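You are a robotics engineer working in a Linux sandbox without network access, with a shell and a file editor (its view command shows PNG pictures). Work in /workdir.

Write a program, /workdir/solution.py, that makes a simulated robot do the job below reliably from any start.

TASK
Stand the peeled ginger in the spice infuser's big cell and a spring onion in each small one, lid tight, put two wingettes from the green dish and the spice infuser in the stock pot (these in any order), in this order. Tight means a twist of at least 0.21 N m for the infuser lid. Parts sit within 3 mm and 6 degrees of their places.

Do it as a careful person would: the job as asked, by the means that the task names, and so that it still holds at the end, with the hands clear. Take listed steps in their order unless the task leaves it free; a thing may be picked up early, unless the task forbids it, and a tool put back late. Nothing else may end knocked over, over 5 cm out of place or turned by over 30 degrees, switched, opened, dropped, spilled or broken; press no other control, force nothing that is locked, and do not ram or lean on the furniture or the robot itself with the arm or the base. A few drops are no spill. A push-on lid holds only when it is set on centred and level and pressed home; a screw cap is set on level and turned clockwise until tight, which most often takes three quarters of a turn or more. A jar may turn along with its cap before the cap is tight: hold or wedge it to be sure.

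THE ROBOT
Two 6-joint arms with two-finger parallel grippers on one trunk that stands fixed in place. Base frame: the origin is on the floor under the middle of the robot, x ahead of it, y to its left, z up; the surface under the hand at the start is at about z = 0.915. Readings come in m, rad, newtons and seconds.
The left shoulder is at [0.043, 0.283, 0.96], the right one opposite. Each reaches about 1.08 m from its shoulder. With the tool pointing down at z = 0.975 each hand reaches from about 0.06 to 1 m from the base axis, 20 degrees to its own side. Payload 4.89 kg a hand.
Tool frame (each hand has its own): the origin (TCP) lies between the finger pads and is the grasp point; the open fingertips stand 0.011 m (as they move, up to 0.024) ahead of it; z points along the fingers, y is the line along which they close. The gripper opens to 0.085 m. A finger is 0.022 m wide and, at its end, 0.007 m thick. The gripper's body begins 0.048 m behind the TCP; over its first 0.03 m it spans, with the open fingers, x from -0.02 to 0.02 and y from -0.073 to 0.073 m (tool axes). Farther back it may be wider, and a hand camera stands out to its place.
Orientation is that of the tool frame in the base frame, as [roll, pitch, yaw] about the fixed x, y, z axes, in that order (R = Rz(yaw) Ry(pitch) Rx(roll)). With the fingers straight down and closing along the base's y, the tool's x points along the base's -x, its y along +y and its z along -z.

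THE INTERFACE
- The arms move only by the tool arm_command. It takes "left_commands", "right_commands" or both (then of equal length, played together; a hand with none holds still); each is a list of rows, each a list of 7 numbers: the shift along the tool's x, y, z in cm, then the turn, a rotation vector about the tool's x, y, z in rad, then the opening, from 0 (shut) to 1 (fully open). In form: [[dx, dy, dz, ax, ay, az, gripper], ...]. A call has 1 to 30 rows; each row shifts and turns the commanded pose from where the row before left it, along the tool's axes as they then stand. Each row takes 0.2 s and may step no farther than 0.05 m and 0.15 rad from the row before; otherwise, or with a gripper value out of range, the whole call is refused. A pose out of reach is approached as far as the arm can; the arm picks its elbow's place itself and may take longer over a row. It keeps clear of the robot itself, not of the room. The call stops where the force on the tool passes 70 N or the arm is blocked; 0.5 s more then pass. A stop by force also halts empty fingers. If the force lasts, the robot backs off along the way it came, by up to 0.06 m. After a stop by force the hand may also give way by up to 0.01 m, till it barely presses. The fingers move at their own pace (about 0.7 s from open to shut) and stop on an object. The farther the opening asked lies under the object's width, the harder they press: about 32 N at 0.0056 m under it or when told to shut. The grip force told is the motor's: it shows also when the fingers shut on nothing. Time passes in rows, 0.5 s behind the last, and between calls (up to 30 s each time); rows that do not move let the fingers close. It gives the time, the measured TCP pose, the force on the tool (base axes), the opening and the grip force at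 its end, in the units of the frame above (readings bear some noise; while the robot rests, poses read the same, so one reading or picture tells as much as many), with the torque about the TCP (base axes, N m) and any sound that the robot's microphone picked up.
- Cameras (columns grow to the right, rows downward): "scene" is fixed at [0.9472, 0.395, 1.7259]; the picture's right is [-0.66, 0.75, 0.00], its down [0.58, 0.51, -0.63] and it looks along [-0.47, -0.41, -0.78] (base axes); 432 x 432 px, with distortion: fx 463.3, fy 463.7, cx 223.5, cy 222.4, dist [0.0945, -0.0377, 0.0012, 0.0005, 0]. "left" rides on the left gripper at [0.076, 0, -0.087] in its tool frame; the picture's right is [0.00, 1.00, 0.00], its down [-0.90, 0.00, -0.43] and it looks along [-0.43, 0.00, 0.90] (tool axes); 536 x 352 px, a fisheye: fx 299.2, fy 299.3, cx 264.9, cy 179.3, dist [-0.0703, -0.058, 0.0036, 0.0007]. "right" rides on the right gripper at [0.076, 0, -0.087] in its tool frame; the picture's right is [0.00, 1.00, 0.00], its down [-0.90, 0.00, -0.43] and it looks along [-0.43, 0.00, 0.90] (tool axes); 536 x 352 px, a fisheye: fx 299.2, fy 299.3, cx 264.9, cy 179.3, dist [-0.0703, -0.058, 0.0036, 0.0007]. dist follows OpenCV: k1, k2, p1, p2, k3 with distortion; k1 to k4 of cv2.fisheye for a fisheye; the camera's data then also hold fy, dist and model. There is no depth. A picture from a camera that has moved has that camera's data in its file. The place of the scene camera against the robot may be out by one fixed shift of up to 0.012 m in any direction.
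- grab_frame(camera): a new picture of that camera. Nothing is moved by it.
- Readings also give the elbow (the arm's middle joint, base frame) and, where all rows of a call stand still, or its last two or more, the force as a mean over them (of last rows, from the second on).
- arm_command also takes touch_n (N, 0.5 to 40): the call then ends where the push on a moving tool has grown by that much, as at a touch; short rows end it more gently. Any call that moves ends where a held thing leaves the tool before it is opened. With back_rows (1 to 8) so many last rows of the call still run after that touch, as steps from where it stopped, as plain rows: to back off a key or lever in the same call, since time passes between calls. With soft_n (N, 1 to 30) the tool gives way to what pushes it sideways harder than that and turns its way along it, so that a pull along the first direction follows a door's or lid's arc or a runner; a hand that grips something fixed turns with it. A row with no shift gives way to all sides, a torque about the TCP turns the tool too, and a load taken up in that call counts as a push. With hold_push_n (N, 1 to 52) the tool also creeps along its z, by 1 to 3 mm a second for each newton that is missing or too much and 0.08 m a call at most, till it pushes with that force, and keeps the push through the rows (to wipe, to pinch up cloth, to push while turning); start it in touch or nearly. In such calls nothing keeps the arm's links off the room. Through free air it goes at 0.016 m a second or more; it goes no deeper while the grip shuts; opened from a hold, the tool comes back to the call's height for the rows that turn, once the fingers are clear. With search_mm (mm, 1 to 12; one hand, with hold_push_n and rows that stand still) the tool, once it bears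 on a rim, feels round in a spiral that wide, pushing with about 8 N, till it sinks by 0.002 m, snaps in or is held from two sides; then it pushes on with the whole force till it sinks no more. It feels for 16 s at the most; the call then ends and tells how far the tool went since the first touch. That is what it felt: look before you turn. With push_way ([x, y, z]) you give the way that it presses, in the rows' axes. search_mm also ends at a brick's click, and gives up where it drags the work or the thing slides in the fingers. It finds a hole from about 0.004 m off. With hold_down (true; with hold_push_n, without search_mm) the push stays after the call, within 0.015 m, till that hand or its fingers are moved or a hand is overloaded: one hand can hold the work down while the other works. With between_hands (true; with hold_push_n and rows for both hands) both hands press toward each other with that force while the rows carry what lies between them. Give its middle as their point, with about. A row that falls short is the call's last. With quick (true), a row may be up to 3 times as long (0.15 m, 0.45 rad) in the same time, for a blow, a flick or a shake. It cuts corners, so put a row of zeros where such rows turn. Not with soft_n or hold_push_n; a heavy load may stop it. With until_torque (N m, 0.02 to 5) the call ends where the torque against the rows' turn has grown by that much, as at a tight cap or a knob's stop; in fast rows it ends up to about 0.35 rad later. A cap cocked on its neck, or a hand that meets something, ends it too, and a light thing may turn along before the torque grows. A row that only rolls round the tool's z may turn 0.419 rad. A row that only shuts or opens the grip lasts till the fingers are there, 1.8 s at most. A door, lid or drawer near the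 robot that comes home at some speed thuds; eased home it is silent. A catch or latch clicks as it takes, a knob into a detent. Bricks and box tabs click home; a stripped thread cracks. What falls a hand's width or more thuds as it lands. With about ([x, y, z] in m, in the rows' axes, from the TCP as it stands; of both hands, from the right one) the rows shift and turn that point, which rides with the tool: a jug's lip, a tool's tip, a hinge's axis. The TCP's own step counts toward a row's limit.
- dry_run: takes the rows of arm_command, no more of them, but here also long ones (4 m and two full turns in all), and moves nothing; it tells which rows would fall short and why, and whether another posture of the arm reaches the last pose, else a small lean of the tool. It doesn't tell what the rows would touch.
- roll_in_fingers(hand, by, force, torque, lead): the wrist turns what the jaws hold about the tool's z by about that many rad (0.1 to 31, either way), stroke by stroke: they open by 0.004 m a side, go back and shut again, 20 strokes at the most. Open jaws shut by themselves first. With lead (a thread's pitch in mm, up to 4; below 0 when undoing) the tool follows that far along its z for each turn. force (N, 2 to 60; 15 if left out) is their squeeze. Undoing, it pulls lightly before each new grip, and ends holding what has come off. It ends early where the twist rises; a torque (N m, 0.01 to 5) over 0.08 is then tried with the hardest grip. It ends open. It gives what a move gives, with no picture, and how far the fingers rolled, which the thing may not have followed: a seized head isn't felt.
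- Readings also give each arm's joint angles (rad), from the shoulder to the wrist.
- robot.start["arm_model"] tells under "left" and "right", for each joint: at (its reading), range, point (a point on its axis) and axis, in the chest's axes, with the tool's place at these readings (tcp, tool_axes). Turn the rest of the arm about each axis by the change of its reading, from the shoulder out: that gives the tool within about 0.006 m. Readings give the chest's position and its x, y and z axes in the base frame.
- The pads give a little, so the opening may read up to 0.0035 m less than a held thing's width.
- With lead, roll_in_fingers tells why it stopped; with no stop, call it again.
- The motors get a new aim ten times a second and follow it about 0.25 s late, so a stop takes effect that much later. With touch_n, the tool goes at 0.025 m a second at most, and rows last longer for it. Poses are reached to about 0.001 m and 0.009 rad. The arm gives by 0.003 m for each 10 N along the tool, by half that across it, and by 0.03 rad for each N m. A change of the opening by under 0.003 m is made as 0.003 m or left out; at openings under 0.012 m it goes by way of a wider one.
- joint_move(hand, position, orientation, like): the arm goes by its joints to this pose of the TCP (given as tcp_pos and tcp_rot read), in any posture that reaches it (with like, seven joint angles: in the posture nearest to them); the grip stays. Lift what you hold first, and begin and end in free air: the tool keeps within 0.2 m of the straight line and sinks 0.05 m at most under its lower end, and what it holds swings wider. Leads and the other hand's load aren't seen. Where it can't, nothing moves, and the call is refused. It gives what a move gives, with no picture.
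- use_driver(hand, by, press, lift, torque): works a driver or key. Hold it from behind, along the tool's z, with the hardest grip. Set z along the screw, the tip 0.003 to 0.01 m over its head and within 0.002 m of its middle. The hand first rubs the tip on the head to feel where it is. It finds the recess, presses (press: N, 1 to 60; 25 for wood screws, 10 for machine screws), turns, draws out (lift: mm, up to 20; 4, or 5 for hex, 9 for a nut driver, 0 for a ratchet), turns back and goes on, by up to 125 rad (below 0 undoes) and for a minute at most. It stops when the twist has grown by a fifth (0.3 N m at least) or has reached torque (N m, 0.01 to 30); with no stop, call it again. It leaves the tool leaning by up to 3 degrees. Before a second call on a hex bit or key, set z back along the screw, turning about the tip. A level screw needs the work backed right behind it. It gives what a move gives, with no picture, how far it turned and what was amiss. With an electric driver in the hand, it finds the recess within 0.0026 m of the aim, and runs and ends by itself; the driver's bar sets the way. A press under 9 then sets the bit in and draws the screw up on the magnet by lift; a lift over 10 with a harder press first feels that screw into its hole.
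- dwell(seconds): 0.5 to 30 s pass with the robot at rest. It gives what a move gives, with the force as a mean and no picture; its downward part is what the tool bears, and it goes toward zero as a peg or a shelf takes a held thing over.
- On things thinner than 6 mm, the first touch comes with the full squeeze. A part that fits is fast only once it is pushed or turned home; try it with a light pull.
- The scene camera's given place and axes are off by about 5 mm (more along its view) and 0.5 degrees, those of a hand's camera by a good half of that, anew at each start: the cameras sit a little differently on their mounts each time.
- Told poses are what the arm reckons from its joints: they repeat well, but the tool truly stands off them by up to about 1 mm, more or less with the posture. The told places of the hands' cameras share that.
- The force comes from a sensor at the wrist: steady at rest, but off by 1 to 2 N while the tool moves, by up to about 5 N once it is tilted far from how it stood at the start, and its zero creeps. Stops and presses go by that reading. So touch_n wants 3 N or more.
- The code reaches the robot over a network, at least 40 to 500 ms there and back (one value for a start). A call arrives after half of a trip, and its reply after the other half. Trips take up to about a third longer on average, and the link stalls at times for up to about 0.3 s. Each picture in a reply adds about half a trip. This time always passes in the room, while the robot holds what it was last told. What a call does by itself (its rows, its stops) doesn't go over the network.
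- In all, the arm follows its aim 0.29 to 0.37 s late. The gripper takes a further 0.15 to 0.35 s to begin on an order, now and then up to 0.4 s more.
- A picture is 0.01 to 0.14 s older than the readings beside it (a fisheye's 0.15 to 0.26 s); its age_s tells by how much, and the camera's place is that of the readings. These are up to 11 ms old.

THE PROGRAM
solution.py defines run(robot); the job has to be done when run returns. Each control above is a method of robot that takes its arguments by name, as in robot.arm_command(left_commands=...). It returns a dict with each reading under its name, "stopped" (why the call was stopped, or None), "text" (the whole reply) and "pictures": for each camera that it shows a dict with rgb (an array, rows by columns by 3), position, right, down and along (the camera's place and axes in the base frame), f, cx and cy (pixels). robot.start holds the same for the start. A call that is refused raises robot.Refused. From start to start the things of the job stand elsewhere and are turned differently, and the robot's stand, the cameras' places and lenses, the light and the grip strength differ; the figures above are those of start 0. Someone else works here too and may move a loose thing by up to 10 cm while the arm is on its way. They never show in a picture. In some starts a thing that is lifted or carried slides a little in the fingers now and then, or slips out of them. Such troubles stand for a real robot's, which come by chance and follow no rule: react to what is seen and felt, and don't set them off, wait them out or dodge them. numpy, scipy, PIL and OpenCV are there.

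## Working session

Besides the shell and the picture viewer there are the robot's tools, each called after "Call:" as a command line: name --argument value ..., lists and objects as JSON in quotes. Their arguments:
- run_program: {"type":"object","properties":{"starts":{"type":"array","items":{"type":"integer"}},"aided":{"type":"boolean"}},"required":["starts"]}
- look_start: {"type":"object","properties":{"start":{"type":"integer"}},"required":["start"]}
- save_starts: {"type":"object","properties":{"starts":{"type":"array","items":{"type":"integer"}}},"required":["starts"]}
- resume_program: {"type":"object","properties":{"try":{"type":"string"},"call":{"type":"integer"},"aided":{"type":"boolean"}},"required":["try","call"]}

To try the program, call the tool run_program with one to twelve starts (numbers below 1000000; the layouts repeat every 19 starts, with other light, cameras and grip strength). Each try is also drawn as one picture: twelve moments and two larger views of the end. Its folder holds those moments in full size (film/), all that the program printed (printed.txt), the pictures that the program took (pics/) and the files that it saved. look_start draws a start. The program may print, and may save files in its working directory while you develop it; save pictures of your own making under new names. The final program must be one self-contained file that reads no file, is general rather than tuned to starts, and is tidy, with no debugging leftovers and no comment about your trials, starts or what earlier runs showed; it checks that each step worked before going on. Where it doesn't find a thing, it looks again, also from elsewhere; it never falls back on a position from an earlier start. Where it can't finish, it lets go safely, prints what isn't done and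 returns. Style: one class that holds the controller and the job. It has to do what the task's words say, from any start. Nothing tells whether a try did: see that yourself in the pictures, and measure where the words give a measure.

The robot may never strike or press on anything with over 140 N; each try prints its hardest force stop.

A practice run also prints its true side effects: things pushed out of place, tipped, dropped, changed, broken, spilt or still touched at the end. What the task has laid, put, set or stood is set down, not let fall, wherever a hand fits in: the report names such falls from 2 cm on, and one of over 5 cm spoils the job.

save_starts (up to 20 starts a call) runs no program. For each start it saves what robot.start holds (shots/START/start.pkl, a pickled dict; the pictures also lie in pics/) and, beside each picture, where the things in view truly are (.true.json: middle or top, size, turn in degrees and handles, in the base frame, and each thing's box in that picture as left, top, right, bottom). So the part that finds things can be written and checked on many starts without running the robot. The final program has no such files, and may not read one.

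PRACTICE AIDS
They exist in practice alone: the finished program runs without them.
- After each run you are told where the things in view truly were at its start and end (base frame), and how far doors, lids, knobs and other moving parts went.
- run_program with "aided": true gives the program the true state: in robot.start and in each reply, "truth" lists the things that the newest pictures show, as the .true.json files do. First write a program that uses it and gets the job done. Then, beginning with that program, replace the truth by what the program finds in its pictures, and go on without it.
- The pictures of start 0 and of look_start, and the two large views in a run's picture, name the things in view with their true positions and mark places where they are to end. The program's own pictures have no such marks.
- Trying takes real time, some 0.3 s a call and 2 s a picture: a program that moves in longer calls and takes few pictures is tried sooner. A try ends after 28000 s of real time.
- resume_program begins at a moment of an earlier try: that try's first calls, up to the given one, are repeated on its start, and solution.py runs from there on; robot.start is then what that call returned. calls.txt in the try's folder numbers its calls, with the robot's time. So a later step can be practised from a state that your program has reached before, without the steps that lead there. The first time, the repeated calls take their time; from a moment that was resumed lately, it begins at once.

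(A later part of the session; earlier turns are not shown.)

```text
truly, at the end (base frame, m): spice infuser middle [0.349, -0.001, 0.945], turned 0.0 degrees; peeled ginger piece middle [0.339, 0.0, 0.943], turned 1.0 degrees; spring onion piece middle [0.494, 0.2, 0.947], turned -94.0 degrees; spring onion piece middle [0.344, 0.096, 0.939], turned 91.0 degrees; spring onion piece middle [0.372, -0.033, 0.939], turned -167.0 degrees; infuser lid middle [0.536, 0.268, 0.937], turned -94.0 degrees; wingette middle [0.665, 0.262, 0.931], turned -95.0 degrees; wingette middle [0.729, 0.261, 0.931], turned -87.0 degrees; small white board middle [0.533, 0.216, 0.919], turned -94.0 degrees; chicken wing middle [0.578, -0.532, 0.937]; chicken wing middle [0.636, -0.428, 0.938]; foam meat tray middle [0.623, -0.481, 0.938], turned -97.0 degrees; soaked meat pad middle [0.622, -0.483, 0.922], its own corners [[0.566, -0.341, 0.921], [0.529, -0.597, 0.921], [0.669, -0.62, 0.928], [0.708, -0.368, 0.925]], 100% lying open; top pantry drawers pan drawer middle [0.447, -0.38, 0.782], slid to 0.0 (shut 0.0, open 0.475); chicken wing middle [0.655, -0.537, 0.938]; chicken wing middle [0.692, -0.444, 0.943]
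truly, parts that move: top pantry drawers pan drawer slides from 0 (shut) to 475 (open) mm: 0 at the start, 0 to 0 on the way, 0 at the end; top left drawers drawer slides from 0 (shut) to 475 (open) mm: 0 at the start, 0 to 0 on the way, 0 at the end; left rear knob turns from 180 (shut) to 0 (open) degrees: 180 at the start, 180 to 180 on the way, 180 at the end
-0.01 w 0.0127 11.1 
[192 363s]      left ['move', 'seat'] 17 {'touch_n': 3} off [ 0.3 -0.3 33.7] z 1.0337 F [0.1, -0.1, 0.8] Mz 0.01 w 0.0127 11.3  row 7 (left hand): the force on the tool changed by as much as w
[193 364s]      left ['move', 'rise'] 1 {} off [ 0.3 -0.2  0. ] z 1.0377 F [0.2, -0.1, -0.3] Mz 0.01 w 0.0127 11.3 
[194 366s]      left ['move', 'seat'] 17 {'touch_n': 3} off [ 0.6  0.6 33.7] z 1.0337 F [-0.3, 0.1, 1.1] Mz 0.0 w 0.0127 11.1  row 7 (left hand): the force on the tool changed by as much as w
[195 367s]      left ['move', 'rise'] 1 {} off [0.3 0.5 0.3] z 1.038 F [0.3, -0.1, 0.2] Mz -0.01 w 0.0127 10.9 
[196 369s]      left ['move', 'seat'] 17 {'touch_n': 3} off [ 0.3 -0.  33.7] z 1.0337 F [0.2, -0.1, 1.0] Mz -0.01 w 0.0127 10.7  row 7 (left hand): the force on the tool changed by as much as w
[197 370s]      left ['move', 'rise'] 1 {} off [0.  0.1 0.3] z 1.038 F [-0.1, 0.1, 0.0] Mz 0.01 w 0.0127 11.2 
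[198 372s]      left ['move', 'seat'] 17 {'touch_n': 3} off [-0.4  0.4 33.6] z 1.0336 F [0.0, -0.1, 0.8] Mz 0.0 w 0.0127 11.8  row 7 (left hand): the force on the tool changed by as much as w
[199 373s]      left ['move', 'rise'] 1 {} off [-0.2 -0.   0.4] z 1.038 F [0.3, -0.4, 0.2] Mz -0.01 w 0.0127 11.2 
[200 375s]      left ['move', 'seat'] 17 {'touch_n': 3} off [-0.2  0.3 33.7] z 1.0337 F [0.0, 0.0, 0.9] Mz 0.01 w 0.0127 11.3  row 7 (left hand): the force on the tool changed by as much as w
[201 376s]      left ['move', 'rise'] 1 {} off [0.  0.1 0.1] z 1.0378 F [0.0, 0.0, -0.2] Mz 0.01 w 0.0127 11.0 
Trying again: the onion does not go into its place.
[202 377s]   choose set_down left (array([0.3456, 0.0956, 0.9799]), (-1.0471975511965976, array([0., 0.])), 'cost', 0.9, 'gap', 0.0521) 0.0s
[204 383s]      left ['move', 'lower'] 13 {'touch_n': 3} off [-0.1 -0.4  5.8] z 0.9797 F [0.3, 0.0, 1.0] Mz 0.03 w 0.0127 10.7  row 12 (left hand): the force on the tool changed by as much as 
[205 384s]      left ['move', 'set_fingers'] 1 {} off [-0.2 -0.3  0. ] z 0.9797 F [0.2, 0.2, 0.2] Mz 0.03 w 0.0293 0.1 
[207 387s]      right ['move', 'set_fingers'] 1 {} off [-0.   0.1 -0. ] z 1.1597 F [-0.4, -0.4, 1.4] Mz 0.01 w 0.0852 0.1 
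[208 388s]      right ['move', 'rise'] 1 {} off [-0.   0.1 -0. ] z 1.1597 F [-0.3, -0.7, 1.1] Mz 0.01 w 0.0852 0.0 
Not done: filling the infuser, putting the lid on, tightening the lid, putting the infuser in the pot, putting the first wingette in the pot, putting the second wingette in the pot, drawing the hands back

start 23: the program ran to its end; ended at 724 s after 280 calls; force stops 0; side effects: wingette was let fall 4 cm into its place; picture: runs/015_start23/film.png
truly, at the start (base frame, m): spice infuser middle [0.454, -0.002, 0.945], turned -179.0 degrees; peeled ginger piece middle [0.6, 0.105, 0.947], turned 0.0 degrees; spring onion piece middle [0.522, 0.107, 0.947], turned -90.0 degrees; spring onion piece middle [0.522, 0.057, 0.947], turned -90.0 degrees; spring onion piece middle [0.586, 0.053, 0.947], turned -90.0 degrees; infuser lid middle [0.56, 0.178, 0.937], turned -90.0 degrees; wingette middle [0.742, 0.168, 0.931], turned -86.0 degrees; stock pot top [0.68, -0.267, 0.92], turned -90.0 degrees; wingette middle [0.678, 0.168, 0.931], turned -94.0 degrees; stock pot middle [0.68, -0.267, 1.003], turned -90.0 degrees; chicken wing middle [0.633, -0.304, 0.94]; small white board middle [0.56, 0.125, 0.919], turned -90.0 degrees; trivet middle [0.62, 0.34, 0.924], turned -90.0 degrees; salt canister lid middle [0.789, 0.027, 1.06], turned -28.0 degrees; chicken wing middle [0.739, -0.261, 0.936]; green dish middle [0.71, 0.168, 0.921], turned -90.0 degrees
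truly, at the end (base frame, m): infuser lid middle [0.735, -0.201, 0.985], turned 126.0 degrees; wingette middle [0.536, 0.085, 0.934], turned -134.0 degrees; stock pot top [0.684, -0.262, 0.92], turned -90.0 degrees; small white board middle [0.56, 0.125, 0.919], turned -90.0 degrees; green dish middle [0.71, 0.168, 0.921], turned -90.0 degrees; salt canister lid middle [0.789, 0.027, 1.06], turned -28.0 degrees; trivet middle [0.62, 0.34, 0.924], turned -90.0 degrees; red salt canister middle [0.789, 0.027, 0.989], turned -28.0 degrees; pot holder middle [0.623, 0.568, 0.918], its own corners [[0.534, 0.661, 0.919], [0.529, 0.484, 0.918], [0.706, 0.477, 0.919], [0.712, 0.654, 0.918]], 100% lying open; ginger root middle [0.82, 0.32, 0.929], turned -70.0 degrees; blue ceramic salt pig middle [0.895, 0.042, 0.996], turned -90.0 degrees; stock pot middle [0.684, -0.262, 1.003], turned -90.0 degrees; chicken wing middle [0.636, -0.3, 0.94]
truly, parts that move: left rear knob turns from 180 (shut) to 0 (open) degrees: 180 at the start, 180 to 180 on the way, 180 at the end; left front knob turns from 180 (shut) to 0 (open) degrees: 180 at the start, 180 to 180 on the way, 180 at the end; top pantry drawers pan drawer slides from 0 (shut) to 475 (open) mm: 0 at the start, 0 to 0 on the way, 0 at the end
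, -0.2] Mz -0.01 w 0.0852 0.0 
[252 651s]   choose plan_grasp right (array([0.546, 0.101, 0.949]), (-2.9670597283903604, array([0., 0.])), 'cost', 0.1, 'gap', 0.041) 0.0s
[254 654s]   spot wingette None
[256 658s]   spot wingette (array([0.547, 0.1  ]), 'yaw', 10, 'tilt', 0.0, {'score': 0.5692}, 'err [11. 15.] true z 0.934 yaw -134.0 tilt 0')
[256 658s]   choose plan_grasp right (array([0.547, 0.1  , 0.949]), (-2.9670597283903604, array([0., 0.])), 'cost', 0.04, 'gap', 0.0411) 0.0s
[258 661s]   spot wingette (array([0.553, 0.087]), 'yaw', 54, 'tilt', 0.0, {'score': 0.5682}, 'err [17.  2.] true z 0.934 yaw -134.0 tilt 0')
[258 661s]   choose plan_grasp right (array([0.553, 0.087, 0.949]), (-2.1991148575128556, array([0., 0.])), 'cost', 0.11, 'gap', 0.0666) 0.0s
[261 672s]   spot wingette None
[263 675s]   spot wingette (array([0.547, 0.101]), 'yaw', 6, 'tilt', 0.0, {'score': 0.5575}, 'err [11. 16.] true z 0.934 yaw -134.0 tilt 0')
[263 675s]   choose plan_grasp right (array([0.547, 0.101, 0.949]), (-3.0368728984701336, array([0., 0.])), 'cost', 0.13, 'gap', 0.0392) 0.0s
[266 687s]   spot wingette (array([0.553, 0.087]), 'yaw', 50, 'tilt', 0.0, {'score': 0.6456}, 'err [17.  2.] true z 0.934 yaw -134.0 tilt 0')
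[266 687s]   choose plan_grasp right (array([0.553, 0.087, 0.949]), (-2.2689280275926285, array([0., 0.])), 'cost', 0.11, 'gap', 0.0646) 0.0s
[269 698s]   spot wingette None
[271 702s]   spot wingette (array([0.546, 0.105]), 'yaw', 10, 'tilt', 0.0, {'score': 0.5534}, 'err [10. 20.] true z 0.934 yaw -134.0 tilt 0')
[271 702s]   choose plan_grasp right (array([0.546, 0.105, 0.949]), (-2.9670597283903604, array([0., 0.])), 'cost', 0.12, 'gap', 0.0379) 0.0s
[274 714s]   spot wingette None
[276 717s]   spot wingette (array([0.549, 0.082]), 'yaw', 50, 'tilt', 0.0, {'score': 0.5573}, 'err [13. -3.] true z 0.934 yaw -134.0 tilt 0')
Trying again: the wingette does not stay in one place.
[277 720s]      left ['move', 'set_fingers'] 1 {} off [-0.3 -0.2 -0.2] z 1.1595 F [0.5, 0.2, -0.1] Mz 0.0 w 0.0852 0.1 
[278 721s]      left ['move', 'rise'] 1 {} off [-0.2 -0.1 -0.2] z 1.1595 F [0.9, 0.3, -0.1] Mz 0.01 w 0.0852 0.1 
[279 722s]      right ['move', 'set_fingers'] 1 {} off [-0.   0.6 -0. ] z 1.0805 F [0.6, 0.8, -0.8] Mz -0.03 w 0.0852 0.1 
[280 723s]      right ['move', 'rise'] 1 {} off [-0.   0.5 -0. ] z 1.0805 F [0.8, 1.2, -0.5] Mz -0.03 w 0.0852 0.1 
Not done: putting the first wingette in the pot, putting the second wingette in the pot, drawing the hands back

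start 24: the program ran to its end; ended at 739 s after 300 calls; force stops 0; side effects: none; picture: runs/015_start24/film.png
truly, at the start (base frame, m): spice infuser middle [0.567, -0.054, 0.945], turned 107.0 degrees; peeled ginger piece middle [0.65, 0.105, 0.947], turned 0.0 degrees; spring onion piece middle [0.572, 0.107, 0.947], turned -90.0 degrees; spring onion piece middle [0.572, 0.057, 0.947], turned -90.0 degrees; spring onion piece middle [0.636, 0.053, 0.947], turned -90.0 degrees; infuser lid middle [0.61, 0.178, 0.937], turned -90.0 degrees; wingette middle [0.728, 0.168, 0.931], turned -94.0 degrees; wingette middle [0.792, 0.168, 0.931], turned -86.0 degrees; small white board middle [0.61, 0.125, 0.919], turned -90.0 degrees; trivet middle [0.67, 0.34, 0.924], turned -90.0 degrees; green dish middle [0.76, 0.168, 0.921], turned -90.0 degrees; stock pot middle [0.721, -0.253, 1.003], turned -90.0 degrees; chicken wing middle [0.675, -0.29, 0.94]; salt canister lid middle [0.839, 0.027, 1.06], turned -28.0 degrees; red salt canister middle [0.839, 0.027, 0.989], turned -28.0 degrees; ginger root middle [0.87, 0.32, 0.929], turned -70.0 degrees
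truly, at the end (base frame, m): wingette middle [0.699, -0.33, 0.935], turned 89.0 degrees; trivet middle [0.67, 0.34, 0.924], turned -90.0 degrees; top left drawers drawer middle [0.498, 0.465, 0.784], slid to 0.0 (shut 0.0, open 0.475); top pantry drawers pan drawer middle [0.497, -0.48, 0.782], slid to 0.0 (shut 0.0, open 0.475); chicken wing middle [0.686, -0.528, 0.938]; chicken wing middle [0.628, -0.632, 0.937]; stock pot middle [0.718, -0.263, 1.003], turned -88.0 degrees; foam meat tray middle [0.673, -0.581, 0.938], turned -97.0 degrees; pot holder middle [0.673, 0.568, 0.918], its own corners [[0.584, 0.661, 0.919], [0.579, 0.484, 0.918], [0.756, 0.477, 0.919], [0.762, 0.654, 0.918]], 100% lying open; soaked meat pad middle [0.672, -0.583, 0.922], its own corners [[0.616, -0.441, 0.921], [0.579, -0.697, 0.921], [0.719, -0.72, 0.928], [0.758, -0.468, 0.925]], 100% lying open; small white board middle [0.61, 0.125, 0.919], turned -90.0 degrees
truly, parts that move: top pantry drawers pan drawer slides from 0 (shut) to 475 (open) mm: 0 at the start, 0 to 0 on the way, 0 at the end; left rear knob turns from 180 (shut) to 0 (open) degrees: 180 at the start, 180 to 180 on the way, 180 at the end; left front knob turns from 180 (shut) to 0 (open) degrees: 180 at the start, 180 to 180 on the way, 180 at the end; top left drawers drawer slides from 0 (shut) to 475 (open) mm: 0 at the start, 0 to 0 on the way, 0 at the end
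{'score': 0.5649}, 'err [18. 10.] true z 0.934 yaw -131.0 tilt 0')
[274 670s]   choose plan_grasp right (array([0.611, 0.088, 0.949]), (1.361356816555577, array([0., 0.])), 'cost', 0.11, 'gap', 0.0989) 0.0s
[276 674s]   spot wingette None
[278 678s]   spot wingette (array([0.612, 0.087]), 'yaw', 74, 'tilt', 0.0, {'score': 0.5742}, 'err [19.  9.] true z 0.934 yaw -131.0 tilt 0')
Trying again: the wingette does not stay in one place.
[279 680s]      left ['move', 'set_fingers'] 1 {} off [-0.1  0.  -0.3] z 1.1593 F [0.2, 0.6, -0.1] Mz 0.0 w 0.0848 0.1 
[280 682s]      left ['move', 'rise'] 1 {} off [-0.1  0.  -0.2] z 1.1593 F [-0.2, 0.3, -0.1] Mz 0.0 w 0.0848 0.0 
[281 683s]      right ['move', 'set_fingers'] 1 {} off [-0.1 -0.3  0.7] z 1.0814 F [-1.3, -0.4, -0.3] Mz 0.04 w 0.0851 0.1 
[282 684s]      right ['move', 'rise'] 1 {} off [-0.1 -0.2  0.6] z 1.0814 F [-0.7, -0.2, -0.2] Mz 0.01 w 0.0851 0.0 
[286 691s]   choose plan_grasp right (array([0.612, 0.087, 0.949]), (1.2915436464758039, array([0., 0.])), 'cost', 0.12, 'gap', 0.0835) 0.0s
[288 694s]   spot wingette (array([0.602, 0.08 ]), 'yaw', 66, 'tilt', 0.0, {'score': 0.6284}, 'err [9. 2.] true z 0.934 yaw -131.0 tilt 0')
[288 694s]   choose plan_grasp right (array([0.602, 0.08 , 0.949]), (1.1519173063162575, array([0., 0.])), 'cost', 0.02, 'gap', 0.0835) 0.0s
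[290 696s]   spot wingette (array([0.6  , 0.079]), 'yaw', 66, 'tilt', 0.0, {'score': 0.6445}, 'err [7. 1.] true z 0.934 yaw -131.0 tilt 0')
[290 696s]   choose plan_grasp right (array([0.6  , 0.079, 0.949]), (1.1519173063162575, array([0., 0.])), 'cost', 0.0, 'gap', 0.0838) 0.0s
[291 702s]      right ['move', 'lower'] 21 {'touch_n': 4} off [ 0.8 -0.4  0.2] z 0.9492 F [-1.1, -0.3, 0.5] Mz 0.02 w 0.0504 0.1 
[292 703s]      right ['move', 'set_fingers'] 1 {} off [ 0.5 -0.2  0.4] z 0.9494 F [-1.3, -0.4, 0.8] Mz 0.01 w 0.0324 4.8 
[292 703s]   choose stow_wingette right (array([ 0.7079, -0.3286,  0.9525]), (-1.396263401595464, array([-0.18, -0.18])), 'cost', 1.78, 'gap', 0.0098) 0.0s
[295 722s]      right ['move', 'lower_into_pot'] 26 {'touch_n': 5} off [ 0.3 -0.6  0.8] z 1.0133 F [-0.5, 0.0, -0.3] Mz 0.03 w 0.0324 4.4 
[297 730s]      right ['move', 'lower'] 35 {'touch_n': 4} off [0.1 0.2 9. ] z 0.9565 F [-1.1, -0.6, 1.6] Mz 0.03 w 0.032 4.2  row 4 (right hand): the force on the tool changed by as much as 
[298 732s]      right ['move', 'set_fingers'] 1 {} off [-0.2  0.4  0. ] z 0.9565 F [-1.3, -0.2, 1.8] Mz 0.05 w 0.0445 0.1 
[299 736s] STEP <lambda>

start 25: the program ran to its end; ended at 609 s after 230 calls; force stops 0; side effects: wingette is still touched; wingette was dropped, not set down; wingette was let fall 17 cm into its place; picture: runs/015_start25/film.png
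truly, at the start (base frame, m): spice infuser middle [0.68, 0.006, 0.945], turned 79.0 degrees; peeled ginger piece middle [0.75, 0.155, 0.947], turned 0.0 degrees; spring onion piece middle [0.672, 0.157, 0.947], turned -90.0 degrees; spring onion piece middle [0.672, 0.107, 0.947], turned -90.0 degrees; spring onion piece middle [0.736, 0.103, 0.947], turned -90.0 degrees; infuser lid middle [0.736, 0.241, 0.937], turned 138.0 degrees; wingette middle [0.903, 0.219, 0.931], turned -82.0 degrees; stock pot top [0.83, -0.217, 0.92], turned -90.0 degrees; wingette middle [0.839, 0.214, 0.931], turned -90.0 degrees; small white board middle [0.71, 0.175, 0.919], turned -90.0 degrees
truly, at the end (base frame, m): infuser lid middle [0.883, -0.159, 0.985], turned 55.0 degrees; stock pot top [0.83, -0.217, 0.92], turned -90.0 degrees; wingette middle [0.774, -0.277, 1.125], turned 103.0 degrees; stock pot middle [0.83, -0.217, 1.003], turned -90.0 degrees; chicken wing middle [0.783, -0.255, 0.94]; chicken wing middle [0.892, -0.219, 0.936]; foam meat tray middle [0.773, -0.531, 0.938], turned -97.0 degrees; soaked meat pad middle [0.772, -0.533, 0.922], its own corners [[0.716, -0.391, 0.921], [0.679, -0.647, 0.921], [0.819, -0.67, 0.928], [0.858, -0.418, 0.925]], 100% lying open; plastic measuring cup middle [1.086, -0.335, 0.957], turned -90.0 degrees; chicken wing middle [0.805, -0.587, 0.938]; chicken wing middle [0.728, -0.582, 0.937]; blue plastic lid middle [1.086, -0.359, 0.925], turned -90.0 degrees; soup pot lid middle [1.013, -0.611, 1.141], turned -90.0 degrees; red salt canister middle [0.939, 0.077, 0.989], turned -28.0 degrees; tall soup pot middle [1.013, -0.611, 1.016], turned -90.0 degrees; timer start button middle [1.184, -0.422, 1.082], slid to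 -0.0 (shut 0.0, open 0.004)
truly, parts that move: top pantry drawers pan drawer slides from 0 (shut) to 475 (open) mm: 0 at the start, 0 to 0 on the way, 0 at the end; left rear knob turns from 180 (shut) to 0 (open) degrees: 180 at the start, 180 to 180 on the way, 180 at the end; timer start button slides from 0 (shut) to 4 (open) mm: -0 at the start, -0 to -0 on the way, -0 at the end
    left ['move', 'lower'] 21 {'touch_n': 4} off [ 0.1 -0.3  0.6] z 0.9466 F [-0.8, 0.9, 0.0] Mz 0.0 w 0.0504 0.2 
[212 546s]      left ['move', 'set_fingers'] 1 {} off [ 0.1 -0.2  0.8] z 0.9469 F [-0.9, 0.7, 0.6] Mz -0.01 w 0.032 4.7 
[212 546s]   choose set_down left (array([0.693 , 0.132 , 0.9499]), (-2.356194490192345, array([0., 0.])), 'cost', 2.39, 'gap', 0.1604) 0.0s
[214 553s]      left ['move', 'lower'] 14 {'touch_n': 3} off [-0.2 -0.5  5.8] z 0.9497 F [-0.8, 0.1, 0.3] Mz 0.0 w 0.032 5.3  row 13 (left hand): the force on the tool changed by as much as 
[215 554s]      left ['move', 'set_fingers'] 1 {} off [-0.2 -0.4  0. ] z 0.9497 F [-0.6, 0.1, -0.1] Mz 0.02 w 0.0483 0.1 
[221 570s]   choose plan_grasp right (array([0.693, 0.132, 0.949]), (0.7853981633974483, array([0., 0.])), 'cost', 0.28, 'gap', 0.1114) 0.0s
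[223 577s]   spot wingette (array([0.694, 0.132]), 'yaw', 42, 'tilt', 0.0, {'score': 0.7737}, 'err [2. 1.] true z 0.934 yaw -135.0 tilt 0')
[223 577s]   choose plan_grasp right (array([0.694, 0.132, 0.949]), (0.7330382858376184, array([0., 0.])), 'cost', 0.01, 'gap', 0.111) 0.0s
[224 582s]      right ['move', 'lower'] 20 {'touch_n': 4} off [1.1 0.5 1.2] z 0.9502 F [-0.4, -0.2, 0.5] Mz -0.01 w 0.0499 0.1 
[225 584s]      right ['move', 'set_fingers'] 1 {} off [0.9 0.5 1.3] z 0.9505 F [-0.6, 0.1, 0.9] Mz -0.01 w 0.0324 6.4 
[225 584s]   choose stow_wingette right (array([ 0.8382, -0.2963,  0.9536]), (-1.396263401595464, array([-0.18, -0.18])), 'cost', 4.05, 'gap', 0.01) 0.0s
[228 602s]      right ['move', 'lower_into_pot'] 29 {'touch_n': 5} off [0.1 1.9 0.9] z 1.0145 F [-0.7, 2.3, -0.1] Mz -0.06 w 0.032 5.3 
[229 605s]      right ['move', 'lower'] 35 {'touch_n': 4} off [-0.5  0.7 57.2] z 1.0058 F [-0.2, 0.1, -0.1] Mz 0.0 w 0.032 4.5  row 9 (right hand): the force on the tool changed by as much as 
Traceback (most recent call last):
  File "solution.py", line 1434, in run
    try: d.run()
         ~~~~~^^
  File "solution.py", line 1371, in run
    if not self.attempt(step):
           ~~~~~~~~~~~~^^^^^^
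  File "solution.py", line 1431, in attempt
    return super().attempt(step)
           ~~~~~~~~~~~~~~~^^^^^^
  File "solution.py", line 1349, in attempt
    step()
    ~~~~^^
  File "solution.py", line 1330, in stow_wingette
    options = [other for other in options if gap(other.bottom, option.bottom) > 0.02]
                                                 ^^^^^^^^^^^^
AttributeError: 'types.SimpleNamespace' object has no attribute 'bottom'

start 27: the program ran to its end; ended at 833 s after 340 calls; force stops 0; side effects: stock pot was pushed out of place; picture: runs/015_start27/film.png
truly, at the start (base frame, m): spice infuser middle [0.493, 0.06, 0.945], turned 152.0 degrees; peeled ginger piece middle [0.7, 0.105, 0.947], turned 0.0 degrees; spring onion piece middle [0.622, 0.107, 0.947], turned -90.0 degrees; spring onion piece middle [0.622, 0.057, 0.947], turned -90.0 degrees; spring onion piece middle [0.686, 0.053, 0.947], turned -90.0 degrees; infuser lid middle [0.682, 0.169, 0.937], turned 10.0 degrees; wingette middle [0.857, 0.162, 0.931], turned -87.0 degrees; wingette middle [0.792, 0.164, 0.931], turned -95.0 degrees; small white board middle [0.66, 0.125, 0.919], turned -90.0 degrees; trivet middle [0.72, 0.34, 0.924], turned -90.0 degrees; green dish middle [0.824, 0.163, 0.921], turned -91.0 degrees
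truly, at the end (base frame, m): spice infuser middle [0.79, -0.132, 0.95], turned -98.0 degrees; infuser lid middle [0.79, -0.132, 0.985], turned -147.0 degrees; wingette middle [0.637, 0.084, 0.934], turned -134.0 degrees; wingette middle [0.857, 0.162, 0.931], turned -87.0 degrees; small white board middle [0.66, 0.125, 0.919], turned -90.0 degrees; salt canister lid middle [0.889, 0.027, 1.06], turned -28.0 degrees; red salt canister middle [0.889, 0.027, 0.989], turned -28.0 degrees; green dish middle [0.824, 0.163, 0.921], turned -91.0 degrees; stock pot middle [0.757, -0.205, 1.003], turned -71.0 degrees; chicken wing middle [0.815, -0.19, 0.936]; trivet middle [0.72, 0.34, 0.924], turned -90.0 degrees; blue ceramic salt pig middle [0.995, 0.042, 0.996], turned -90.0 degrees; ginger root middle [0.92, 0.32, 0.929], turned -70.0 degrees
truly, parts that move: top pantry drawers pan drawer slides from 0 (shut) to 475 (open) mm: 0 at the start, 0 to 0 on the way, 0 at the end; top left drawers drawer slides from 0 (shut) to 475 (open) mm: 0 at the start, 0 to 0 on the way, 0 at the end; left rear knob turns from 180 (shut) to 0 (open) degrees: 180 at the start, 180 to 180 on the way, 180 at the end; left front knob turns from 180 (shut) to 0 (open) degrees: 180 at the start, 180 to 180 on the way, 180 at the end
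787s]   choose plan_grasp right (array([0.651, 0.111, 0.949]), (-2.9670597283903604, array([0., 0.])), 'cost', 0.04, 'gap', 0.026) 0.0s
[315 789s]   spot wingette (array([0.657, 0.092]), 'yaw', 58, 'tilt', 0.0, {'score': 0.5973}, 'err [20.  8.] true z 0.934 yaw -134.0 tilt 0')
[315 789s]   choose plan_grasp right (array([0.657, 0.092, 0.949]), (-2.129301687433082, array([0., 0.])), 'cost', 0.12, 'gap', 0.0567) 0.0s
[318 799s]   spot wingette None
[320 802s]   spot wingette (array([0.653, 0.085]), 'yaw', 54, 'tilt', 0.0, {'score': 0.6023}, 'err [16.  1.] true z 0.934 yaw -134.0 tilt 0')
[320 802s]   choose plan_grasp right (array([0.653, 0.085, 0.949]), (-2.1991148575128556, array([0., 0.])), 'cost', 0.04, 'gap', 0.0628) 0.0s
[322 805s]   spot wingette None
[324 808s]   spot wingette (array([0.65 , 0.082]), 'yaw', 50, 'tilt', 0.0, {'score': 0.5933}, 'err [13. -2.] true z 0.934 yaw -134.0 tilt 0')
[324 808s]   choose plan_grasp right (array([0.65 , 0.082, 0.949]), (-2.2689280275926285, array([0., 0.])), 'cost', 0.04, 'gap', 0.0634) 0.0s
[326 812s]   spot wingette None
[328 815s]   spot wingette (array([0.65 , 0.083]), 'yaw', 50, 'tilt', 0.0, {'score': 0.582}, 'err [13. -1.] true z 0.934 yaw -134.0 tilt 0')
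[328 815s]   choose plan_grasp right (array([0.65 , 0.083, 0.949]), (-2.2689280275926285, array([0., 0.])), 'cost', 0.04, 'gap', 0.0626) 0.0s
[330 818s]   spot wingette None
[332 821s]   spot wingette (array([0.65 , 0.082]), 'yaw', 50, 'tilt', 0.0, {'score': 0.6302}, 'err [13. -2.] true z 0.934 yaw -134.0 tilt 0')
[332 821s]   choose plan_grasp right (array([0.65 , 0.082, 0.949]), (-2.2689280275926285, array([0., 0.])), 'cost', 0.04, 'gap', 0.0634) 0.0s
[334 824s]   spot wingette None
[336 828s]   spot wingette (array([0.65 , 0.081]), 'yaw', 50, 'tilt', 0.0, {'score': 0.6139}, 'err [13. -3.] true z 0.934 yaw -134.0 tilt 0')
Trying again: the wingette does not stay in one place.
[337 829s]      left ['move', 'set_fingers'] 1 {} off [-0.  -0.1 -0.1] z 1.1592 F [-0.9, 1.1, -0.5] Mz 0.01 w 0.0853 0.0 
[338 830s]      left ['move', 'rise'] 1 {} off [-0.  -0.1 -0.1] z 1.1592 F [-1.0, 1.1, -0.9] Mz 0.0 w 0.0853 0.1 
[339 832s]      right ['move', 'set_fingers'] 1 {} off [-0.2 -0.1  0.5] z 1.0811 F [-0.7, 0.4, -1.0] Mz -0.02 w 0.0853 0.0 
[340 833s]      right ['move', 'rise'] 1 {} off [-0.1 -0.   0.4] z 1.0811 F [-0.9, 0.8, -0.8] Mz -0.03 w 0.0853 0.1 
Not done: putting the first wingette in the pot, putting the second wingette in the pot, drawing the hands back

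start 28: the program ran to its end; ended at 430 s after 167 calls; force stops 0; side effects: stock pot was pushed out of place; picture: runs/015_start28/film.png
truly, at the start (base frame, m): spice infuser middle [0.621, 0.072, 0.945], turned -108.0 degrees; peeled ginger piece middle [0.8, 0.155, 0.947], turned 0.0 degrees; spring onion piece middle [0.722, 0.157, 0.947], turned -90.0 degrees; spring onion piece middle [0.722, 0.107, 0.947], turned -90.0 degrees; spring onion piece middle [0.786, 0.103, 0.947], turned -90.0 degrees; infuser lid middle [0.714, 0.24, 0.937], turned -155.0 degrees; wingette middle [0.942, 0.218, 0.931], turned -86.0 degrees; stock pot top [0.874, -0.212, 0.92], turned -88.0 degrees; wingette middle [0.878, 0.218, 0.931], turned -94.0 degrees
truly, at the end (base frame, m): spice infuser middle [0.797, -0.138, 0.964], turned 148.0 degrees; infuser lid middle [0.811, -0.117, 0.941], turned -11.0 degrees; wingette middle [0.942, 0.218, 0.931], turned -86.0 degrees; wingette middle [0.878, 0.218, 0.931], turned -94.0 degrees; stock pot middle [0.809, -0.14, 1.003], turned -82.0 degrees; chicken wing middle [0.764, -0.196, 0.94]; chicken wing middle [0.877, -0.13, 0.936]; salt canister lid middle [0.989, 0.077, 1.06], turned -28.0 degrees; red salt canister middle [0.989, 0.077, 0.989], turned -28.0 degrees; chicken wing middle [0.836, -0.478, 0.938]
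truly, parts that move: top pantry drawers pan drawer slides from 0 (shut) to 475 (open) mm: 0 at the start, 0 to 0 on the way, 0 at the end; left rear knob turns from 180 (shut) to 0 (open) degrees: 180 at the start, 180 to 180 on the way, 180 at the end
47 395s]   spot closed infuser None
[149 400s]   spot closed infuser None
[151 404s]   spot closed infuser (array([0.9132, 0.2177]), 'yaw', 0, 'tilt', 0.0, {}, 'err [116.2 355.7] true z 0.964 yaw 148.0 tilt 133')
[151 404s]   choose plan_grasp right None 0.1s
Trying again: the right hand cannot get at the closed infuser.
[152 406s]      left ['move', 'set_fingers'] 1 {} off [-0.2 -0.2  0.3] z 1.1608 F [-0.1, 0.0, 0.1] Mz 0.01 w 0.0853 0.1 
[153 407s]      left ['move', 'rise'] 1 {} off [-0.2 -0.2  0.2] z 1.1608 F [0.0, 0.2, 0.4] Mz 0.01 w 0.0853 0.0 
[154 409s]      right ['move', 'set_fingers'] 1 {} off [ 0.2 -0.4 -0.4] z 1.0636 F [-0.6, -0.4, -0.8] Mz -0.01 w 0.0853 0.0 
[155 410s]      right ['move', 'rise'] 1 {} off [ 0.1 -0.3 -0.1] z 1.0638 F [-0.7, -0.3, -0.6] Mz -0.01 w 0.0853 0.0 
[157 413s]   choose stow_infuser right (array([ 0.7359, -0.1414,  1.0123]), (0.0, array([0., 0.])), 'cost', 4.11, 'gap', 0.0055) 0.0s
[157 413s]   choose plan_grasp right None 0.1s
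Trying again: the right hand cannot get at the closed infuser.
[158 418s]      left ['move', 'set_fingers'] 1 {} off [-0.  -0.2  0.2] z 1.1608 F [-0.3, -0.2, 0.1] Mz 0.01 w 0.0853 0.1 
[159 419s]      left ['move', 'rise'] 1 {} off [-0.  -0.2  0.2] z 1.1608 F [-0.2, -0.4, 0.0] Mz 0.01 w 0.0853 0.1 
[160 420s]      right ['move', 'set_fingers'] 1 {} off [ 0.2 -0.3 -0.3] z 1.2277 F [-0.3, 0.2, -0.3] Mz -0.02 w 0.0853 0.0 
[161 421s]      right ['move', 'rise'] 1 {} off [ 0.2 -0.2 -0.3] z 1.2277 F [0.0, 0.4, -0.5] Mz -0.02 w 0.0853 0.0 
[162 422s]      right ['move', 'go'] 1 {} off [ 0.5 -0.4 -0.4] z 1.2277 F [-0.1, 0.3, -0.4] Mz -0.02 w 0.0853 0.1 
[163 422s]   choose stow_infuser right (array([ 0.7361, -0.1419,  1.0123]), (0.0, array([0., 0.])), 'cost', 3.56, 'gap', 0.0055) 0.0s
[163 422s]   choose plan_grasp right None 0.1s
Trying again: the right hand cannot get at the closed infuser.
[164 427s]      left ['move', 'set_fingers'] 1 {} off [-0.  -0.2  0.1] z 1.1608 F [0.0, -0.2, 0.2] Mz 0.01 w 0.0853 0.0 
[165 428s]      left ['move', 'rise'] 1 {} off [-0.  -0.1  0.1] z 1.1608 F [-0.2, -0.2, 0.0] Mz 0.01 w 0.0853 0.1 
[166 429s]      right ['move', 'set_fingers'] 1 {} off [ 0.4 -0.2 -0.3] z 1.2277 F [0.1, 0.7, -0.4] Mz -0.01 w 0.0853 0.0 
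[167 430s]      right ['move', 'rise'] 1 {} off [ 0.3 -0.3 -0.3] z 1.2277 F [-0.1, 0.2, -0.2] Mz -0.01 w 0.0853 0.1 
Not done: putting the infuser in the pot, putting the first wingette in the pot, putting the second wingette in the pot, drawing the hands back

start 29: the program ran to its end; ended at 638 s after 233 calls; force stops 0; side effects: none; picture: runs/015_start29/film.png
truly, at the start (base frame, m): spice infuser middle [0.601, 0.028, 0.945], turned 167.0 degrees; peeled ginger piece middle [0.637, 0.208, 0.947], turned 1.0 degrees; spring onion piece middle [0.559, 0.209, 0.947], turned -89.0 degrees; spring onion piece middle [0.56, 0.159, 0.947], turned -89.0 degrees; spring onion piece middle [0.624, 0.156, 0.947], turned -89.0 degrees; infuser lid middle [0.599, 0.291, 0.937], turned -22.0 degrees; wingette middle [0.794, 0.263, 0.931], turned -88.0 degrees; stock pot top [0.73, -0.167, 0.92], turned -90.0 degrees; wingette middle [0.73, 0.265, 0.931], turned -96.0 degrees; small white board middle [0.597, 0.227, 0.919], turned -89.0 degrees; chicken wing middle [0.683, -0.204, 0.94]; stock pot middle [0.73, -0.167, 1.003], turned -90.0 degrees; trivet middle [0.67, 0.44, 0.924], turned -90.0 degrees; green dish middle [0.762, 0.264, 0.921], turned -92.0 degrees; chicken wing middle [0.789, -0.161, 0.936]; salt canister lid middle [0.839, 0.127, 1.06], turned -28.0 degrees
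truly, at the end (base frame, m): infuser lid middle [0.792, -0.099, 0.985], turned -140.0 degrees; stock pot top [0.743, -0.156, 0.92], turned -89.0 degrees; wingette middle [0.738, -0.234, 0.942], turned 144.0 degrees; chicken wing middle [0.628, -0.532, 0.937]; small white board middle [0.597, 0.227, 0.919], turned -89.0 degrees; trivet middle [0.67, 0.44, 0.924], turned -90.0 degrees; chicken wing middle [0.686, -0.428, 0.938]; foam meat tray middle [0.673, -0.481, 0.938], turned -97.0 degrees; soaked meat pad middle [0.672, -0.483, 0.922], its own corners [[0.616, -0.341, 0.921], [0.579, -0.597, 0.921], [0.719, -0.62, 0.928], [0.758, -0.368, 0.925]], 100% lying open; top pantry drawers pan drawer middle [0.497, -0.38, 0.782], slid to 0.0 (shut 0.0, open 0.475); chicken wing middle [0.705, -0.537, 0.938]; chicken wing middle [0.742, -0.444, 0.943]
truly, parts that move: left rear knob turns from 180 (shut) to 0 (open) degrees: 180 at the start, 180 to 180 on the way, 180 at the end; top pantry drawers pan drawer slides from 0 (shut) to 475 (open) mm: 0 at the start, 0 to 0 on the way, 0 at the end
 Mz 0.04 w 0.0452 0.0 
[207 558s] STEP stow_wingette
[208 562s]   choose plan_grasp left (array([0.7319, 0.2654, 0.946 ]), (1.4311699866353502, array([0., 0.])), 'cost', 0.19, 'gap', 0.0484) 0.0s
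[210 566s]   spot wingette (array([0.7309, 0.2664]), 'yaw', 82, 'tilt', 0.0, {'score': 0.8423}, 'err [0.9 1.4] true z 0.931 yaw -96.0 tilt 0')
[210 566s]   choose plan_grasp left (array([0.7309, 0.2664, 0.946 ]), (1.4311699866353502, array([0., 0.])), 'cost', 0.0, 'gap', 0.0497) 0.0s
[211 570s]      left ['move', 'lower'] 20 {'touch_n': 4} off [-0.4 -1.2  0.5] z 0.9465 F [1.1, -0.7, 0.8] Mz 0.0 w 0.049 0.0 
[212 572s]      left ['move', 'set_fingers'] 1 {} off [-0.3 -1.3  1.4] z 0.9475 F [-0.2, -1.0, 5.3] Mz -0.02 w 0.0323 4.4 
[212 572s]   choose set_down left (array([0.582 , 0.1847, 0.9505]), (0.7853981633974483, array([0., 0.])), 'cost', 2.61, 'gap', 0.1502) 0.0s
[214 578s]      left ['move', 'lower'] 15 {'touch_n': 3} off [-0.5 -0.5  6.1] z 0.9506 F [0.6, -1.3, 1.2] Mz -0.01 w 0.0323 4.2  row 14 (left hand): the force on the tool changed by as much as 
[215 580s]      left ['move', 'set_fingers'] 1 {} off [-0.4 -0.4  0. ] z 0.9506 F [0.8, -1.0, 0.7] Mz -0.02 w 0.0483 0.0 
[221 592s]   choose plan_grasp right (array([0.582 , 0.1847, 0.949 ]), (0.7853981633974483, array([0., 0.])), 'cost', 0.26, 'gap', 0.1068) 0.0s
[223 599s]   spot wingette (array([0.585 , 0.1857]), 'yaw', 42, 'tilt', 0.0, {'score': 0.8009}, 'err [3.  0.7] true z 0.934 yaw -137.0 tilt 0')
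[223 599s]   choose plan_grasp right (array([0.585 , 0.1857, 0.949 ]), (0.7330382858376184, array([0., 0.])), 'cost', 0.01, 'gap', 0.106) 0.0s
[224 604s]      right ['move', 'lower'] 20 {'touch_n': 4} off [-0.1  0.3 -1.8] z 0.9472 F [-0.7, 0.7, 0.6] Mz 0.01 w 0.05 0.0 
[225 605s]      right ['move', 'set_fingers'] 1 {} off [-0.2  0.2 -1.2] z 0.9474 F [-0.5, 0.7, 1.2] Mz 0.01 w 0.032 4.9 
[225 605s]   choose stow_wingette right (array([ 0.7435, -0.2318,  0.9534]), (-0.6981317007977323, array([-0.18, -0.36])), 'cost', 2.27, 'gap', 0.0127) 0.0s
[228 621s]      right ['move', 'lower_into_pot'] 26 {'touch_n': 5} off [ 0.4 -0.5  1.2] z 1.0146 F [-2.1, 3.1, 0.2] Mz 0.07 w 0.032 5.3 
[230 629s]      right ['move', 'lower'] 35 {'touch_n': 4} off [ 0.3  0.1 11.2] z 0.9596 F [-1.2, 0.8, 2.0] Mz 0.06 w 0.032 4.7  row 4 (right hand): the force on the tool changed by as much as 
[231 631s]      right ['move', 'set_fingers'] 1 {} off [ 0.3  1.1 -0.2] z 0.9594 F [0.3, 2.4, 2.8] Mz -0.03 w 0.0439 0.2 
[232 635s] STEP <lambda>

start 30: the program ran to its end; ended at 557 s after 182 calls; force stops 0; side effects: none; picture: runs/015_start30/film.png
truly, at the start (base frame, m): spice infuser middle [0.697, 0.106, 0.945], turned -54.0 degrees; peeled ginger piece middle [0.8, 0.255, 0.947], turned 0.0 degrees; spring onion piece middle [0.722, 0.257, 0.947], turned -90.0 degrees; spring onion piece middle [0.722, 0.207, 0.947], turned -90.0 degrees; spring onion piece middle [0.786, 0.203, 0.947], turned -90.0 degrees; infuser lid middle [0.706, 0.329, 0.937], turned -36.0 degrees; wingette middle [0.883, 0.315, 0.931], turned -92.0 degrees; wingette middle [0.947, 0.318, 0.931], turned -84.0 degrees; small white board middle [0.76, 0.275, 0.919], turned -90.0 degrees
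truly, at the end (base frame, m): wingette middle [0.886, -0.173, 0.951], turned 125.0 degrees
truly, parts that move: top pantry drawers pan drawer slides from 0 (shut) to 475 (open) mm: 0 at the start, 0 to 0 on the way, 0 at the end
7 0.0 
[157 469s] STEP stow_wingette
[158 473s]   choose plan_grasp left (array([0.8845, 0.3158, 0.946 ]), (1.5009831567151235, array([0., 0.])), 'cost', 0.19, 'gap', 0.091) 0.0s
[160 478s]   spot wingette (array([0.8835, 0.3168]), 'yaw', 86, 'tilt', 0.0, {'score': 0.8281}, 'err [0.5 1.8] true z 0.931 yaw -92.0 tilt 0')
[160 478s]   choose plan_grasp left (array([0.8835, 0.3168, 0.946 ]), (1.5009831567151235, array([0., 0.])), 'cost', 0.0, 'gap', 0.0924) 0.0s
[161 484s]      left ['move', 'lower'] 20 {'touch_n': 4} off [ 0.5 -0.3  0.3] z 0.9463 F [0.1, -0.3, 0.4] Mz 0.0 w 0.0483 0.0 
[162 486s]      left ['move', 'set_fingers'] 1 {} off [ 0.4 -0.1  0.6] z 0.9466 F [0.3, -0.4, 1.1] Mz 0.02 w 0.0324 4.5 
[162 486s]   choose set_down left (array([0.739 , 0.234 , 0.9496]), (0.7853981633974483, array([0., 0.])), 'cost', 3.19, 'gap', 0.1743) 0.0s
[164 492s]      left ['move', 'lower'] 13 {'touch_n': 3} off [-0.  -0.2  5.9] z 0.9495 F [0.0, -0.3, 0.8] Mz 0.01 w 0.0324 4.3  row 12 (left hand): the force on the tool changed by as much as 
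[165 494s]      left ['move', 'set_fingers'] 1 {} off [-0.  -0.2  0. ] z 0.9495 F [0.0, -0.5, 0.2] Mz 0.01 w 0.0489 0.0 
[171 509s]   choose plan_grasp right (array([0.7327, 0.2277, 0.9497]), (0.7853981633974483, array([0.2828, 0.2828])), 'cost', 2.68, 'gap', 0.0742) 0.0s
[173 516s]   spot wingette (array([0.741, 0.237]), 'yaw', 42, 'tilt', 0.0, {'score': 0.8274}, 'err [3. 5.] true z 0.934 yaw -134.0 tilt 0')
[173 516s]   choose plan_grasp right (array([0.7344, 0.231 , 0.9497]), (0.7330382858376185, array([0.2973, 0.2677])), 'cost', 2.41, 'gap', 0.0773) 0.0s
[174 522s]      right ['move', 'lower'] 20 {'touch_n': 4} off [ 1.   0.4 -0.2] z 0.9495 F [0.8, 0.6, -1.5] Mz -0.02 w 0.0501 0.0 
[175 524s]      right ['move', 'set_fingers'] 1 {} off [ 0.7  0.3 -0.1] z 0.9496 F [0.3, 0.6, -1.4] Mz -0.03 w 0.0324 6.9 
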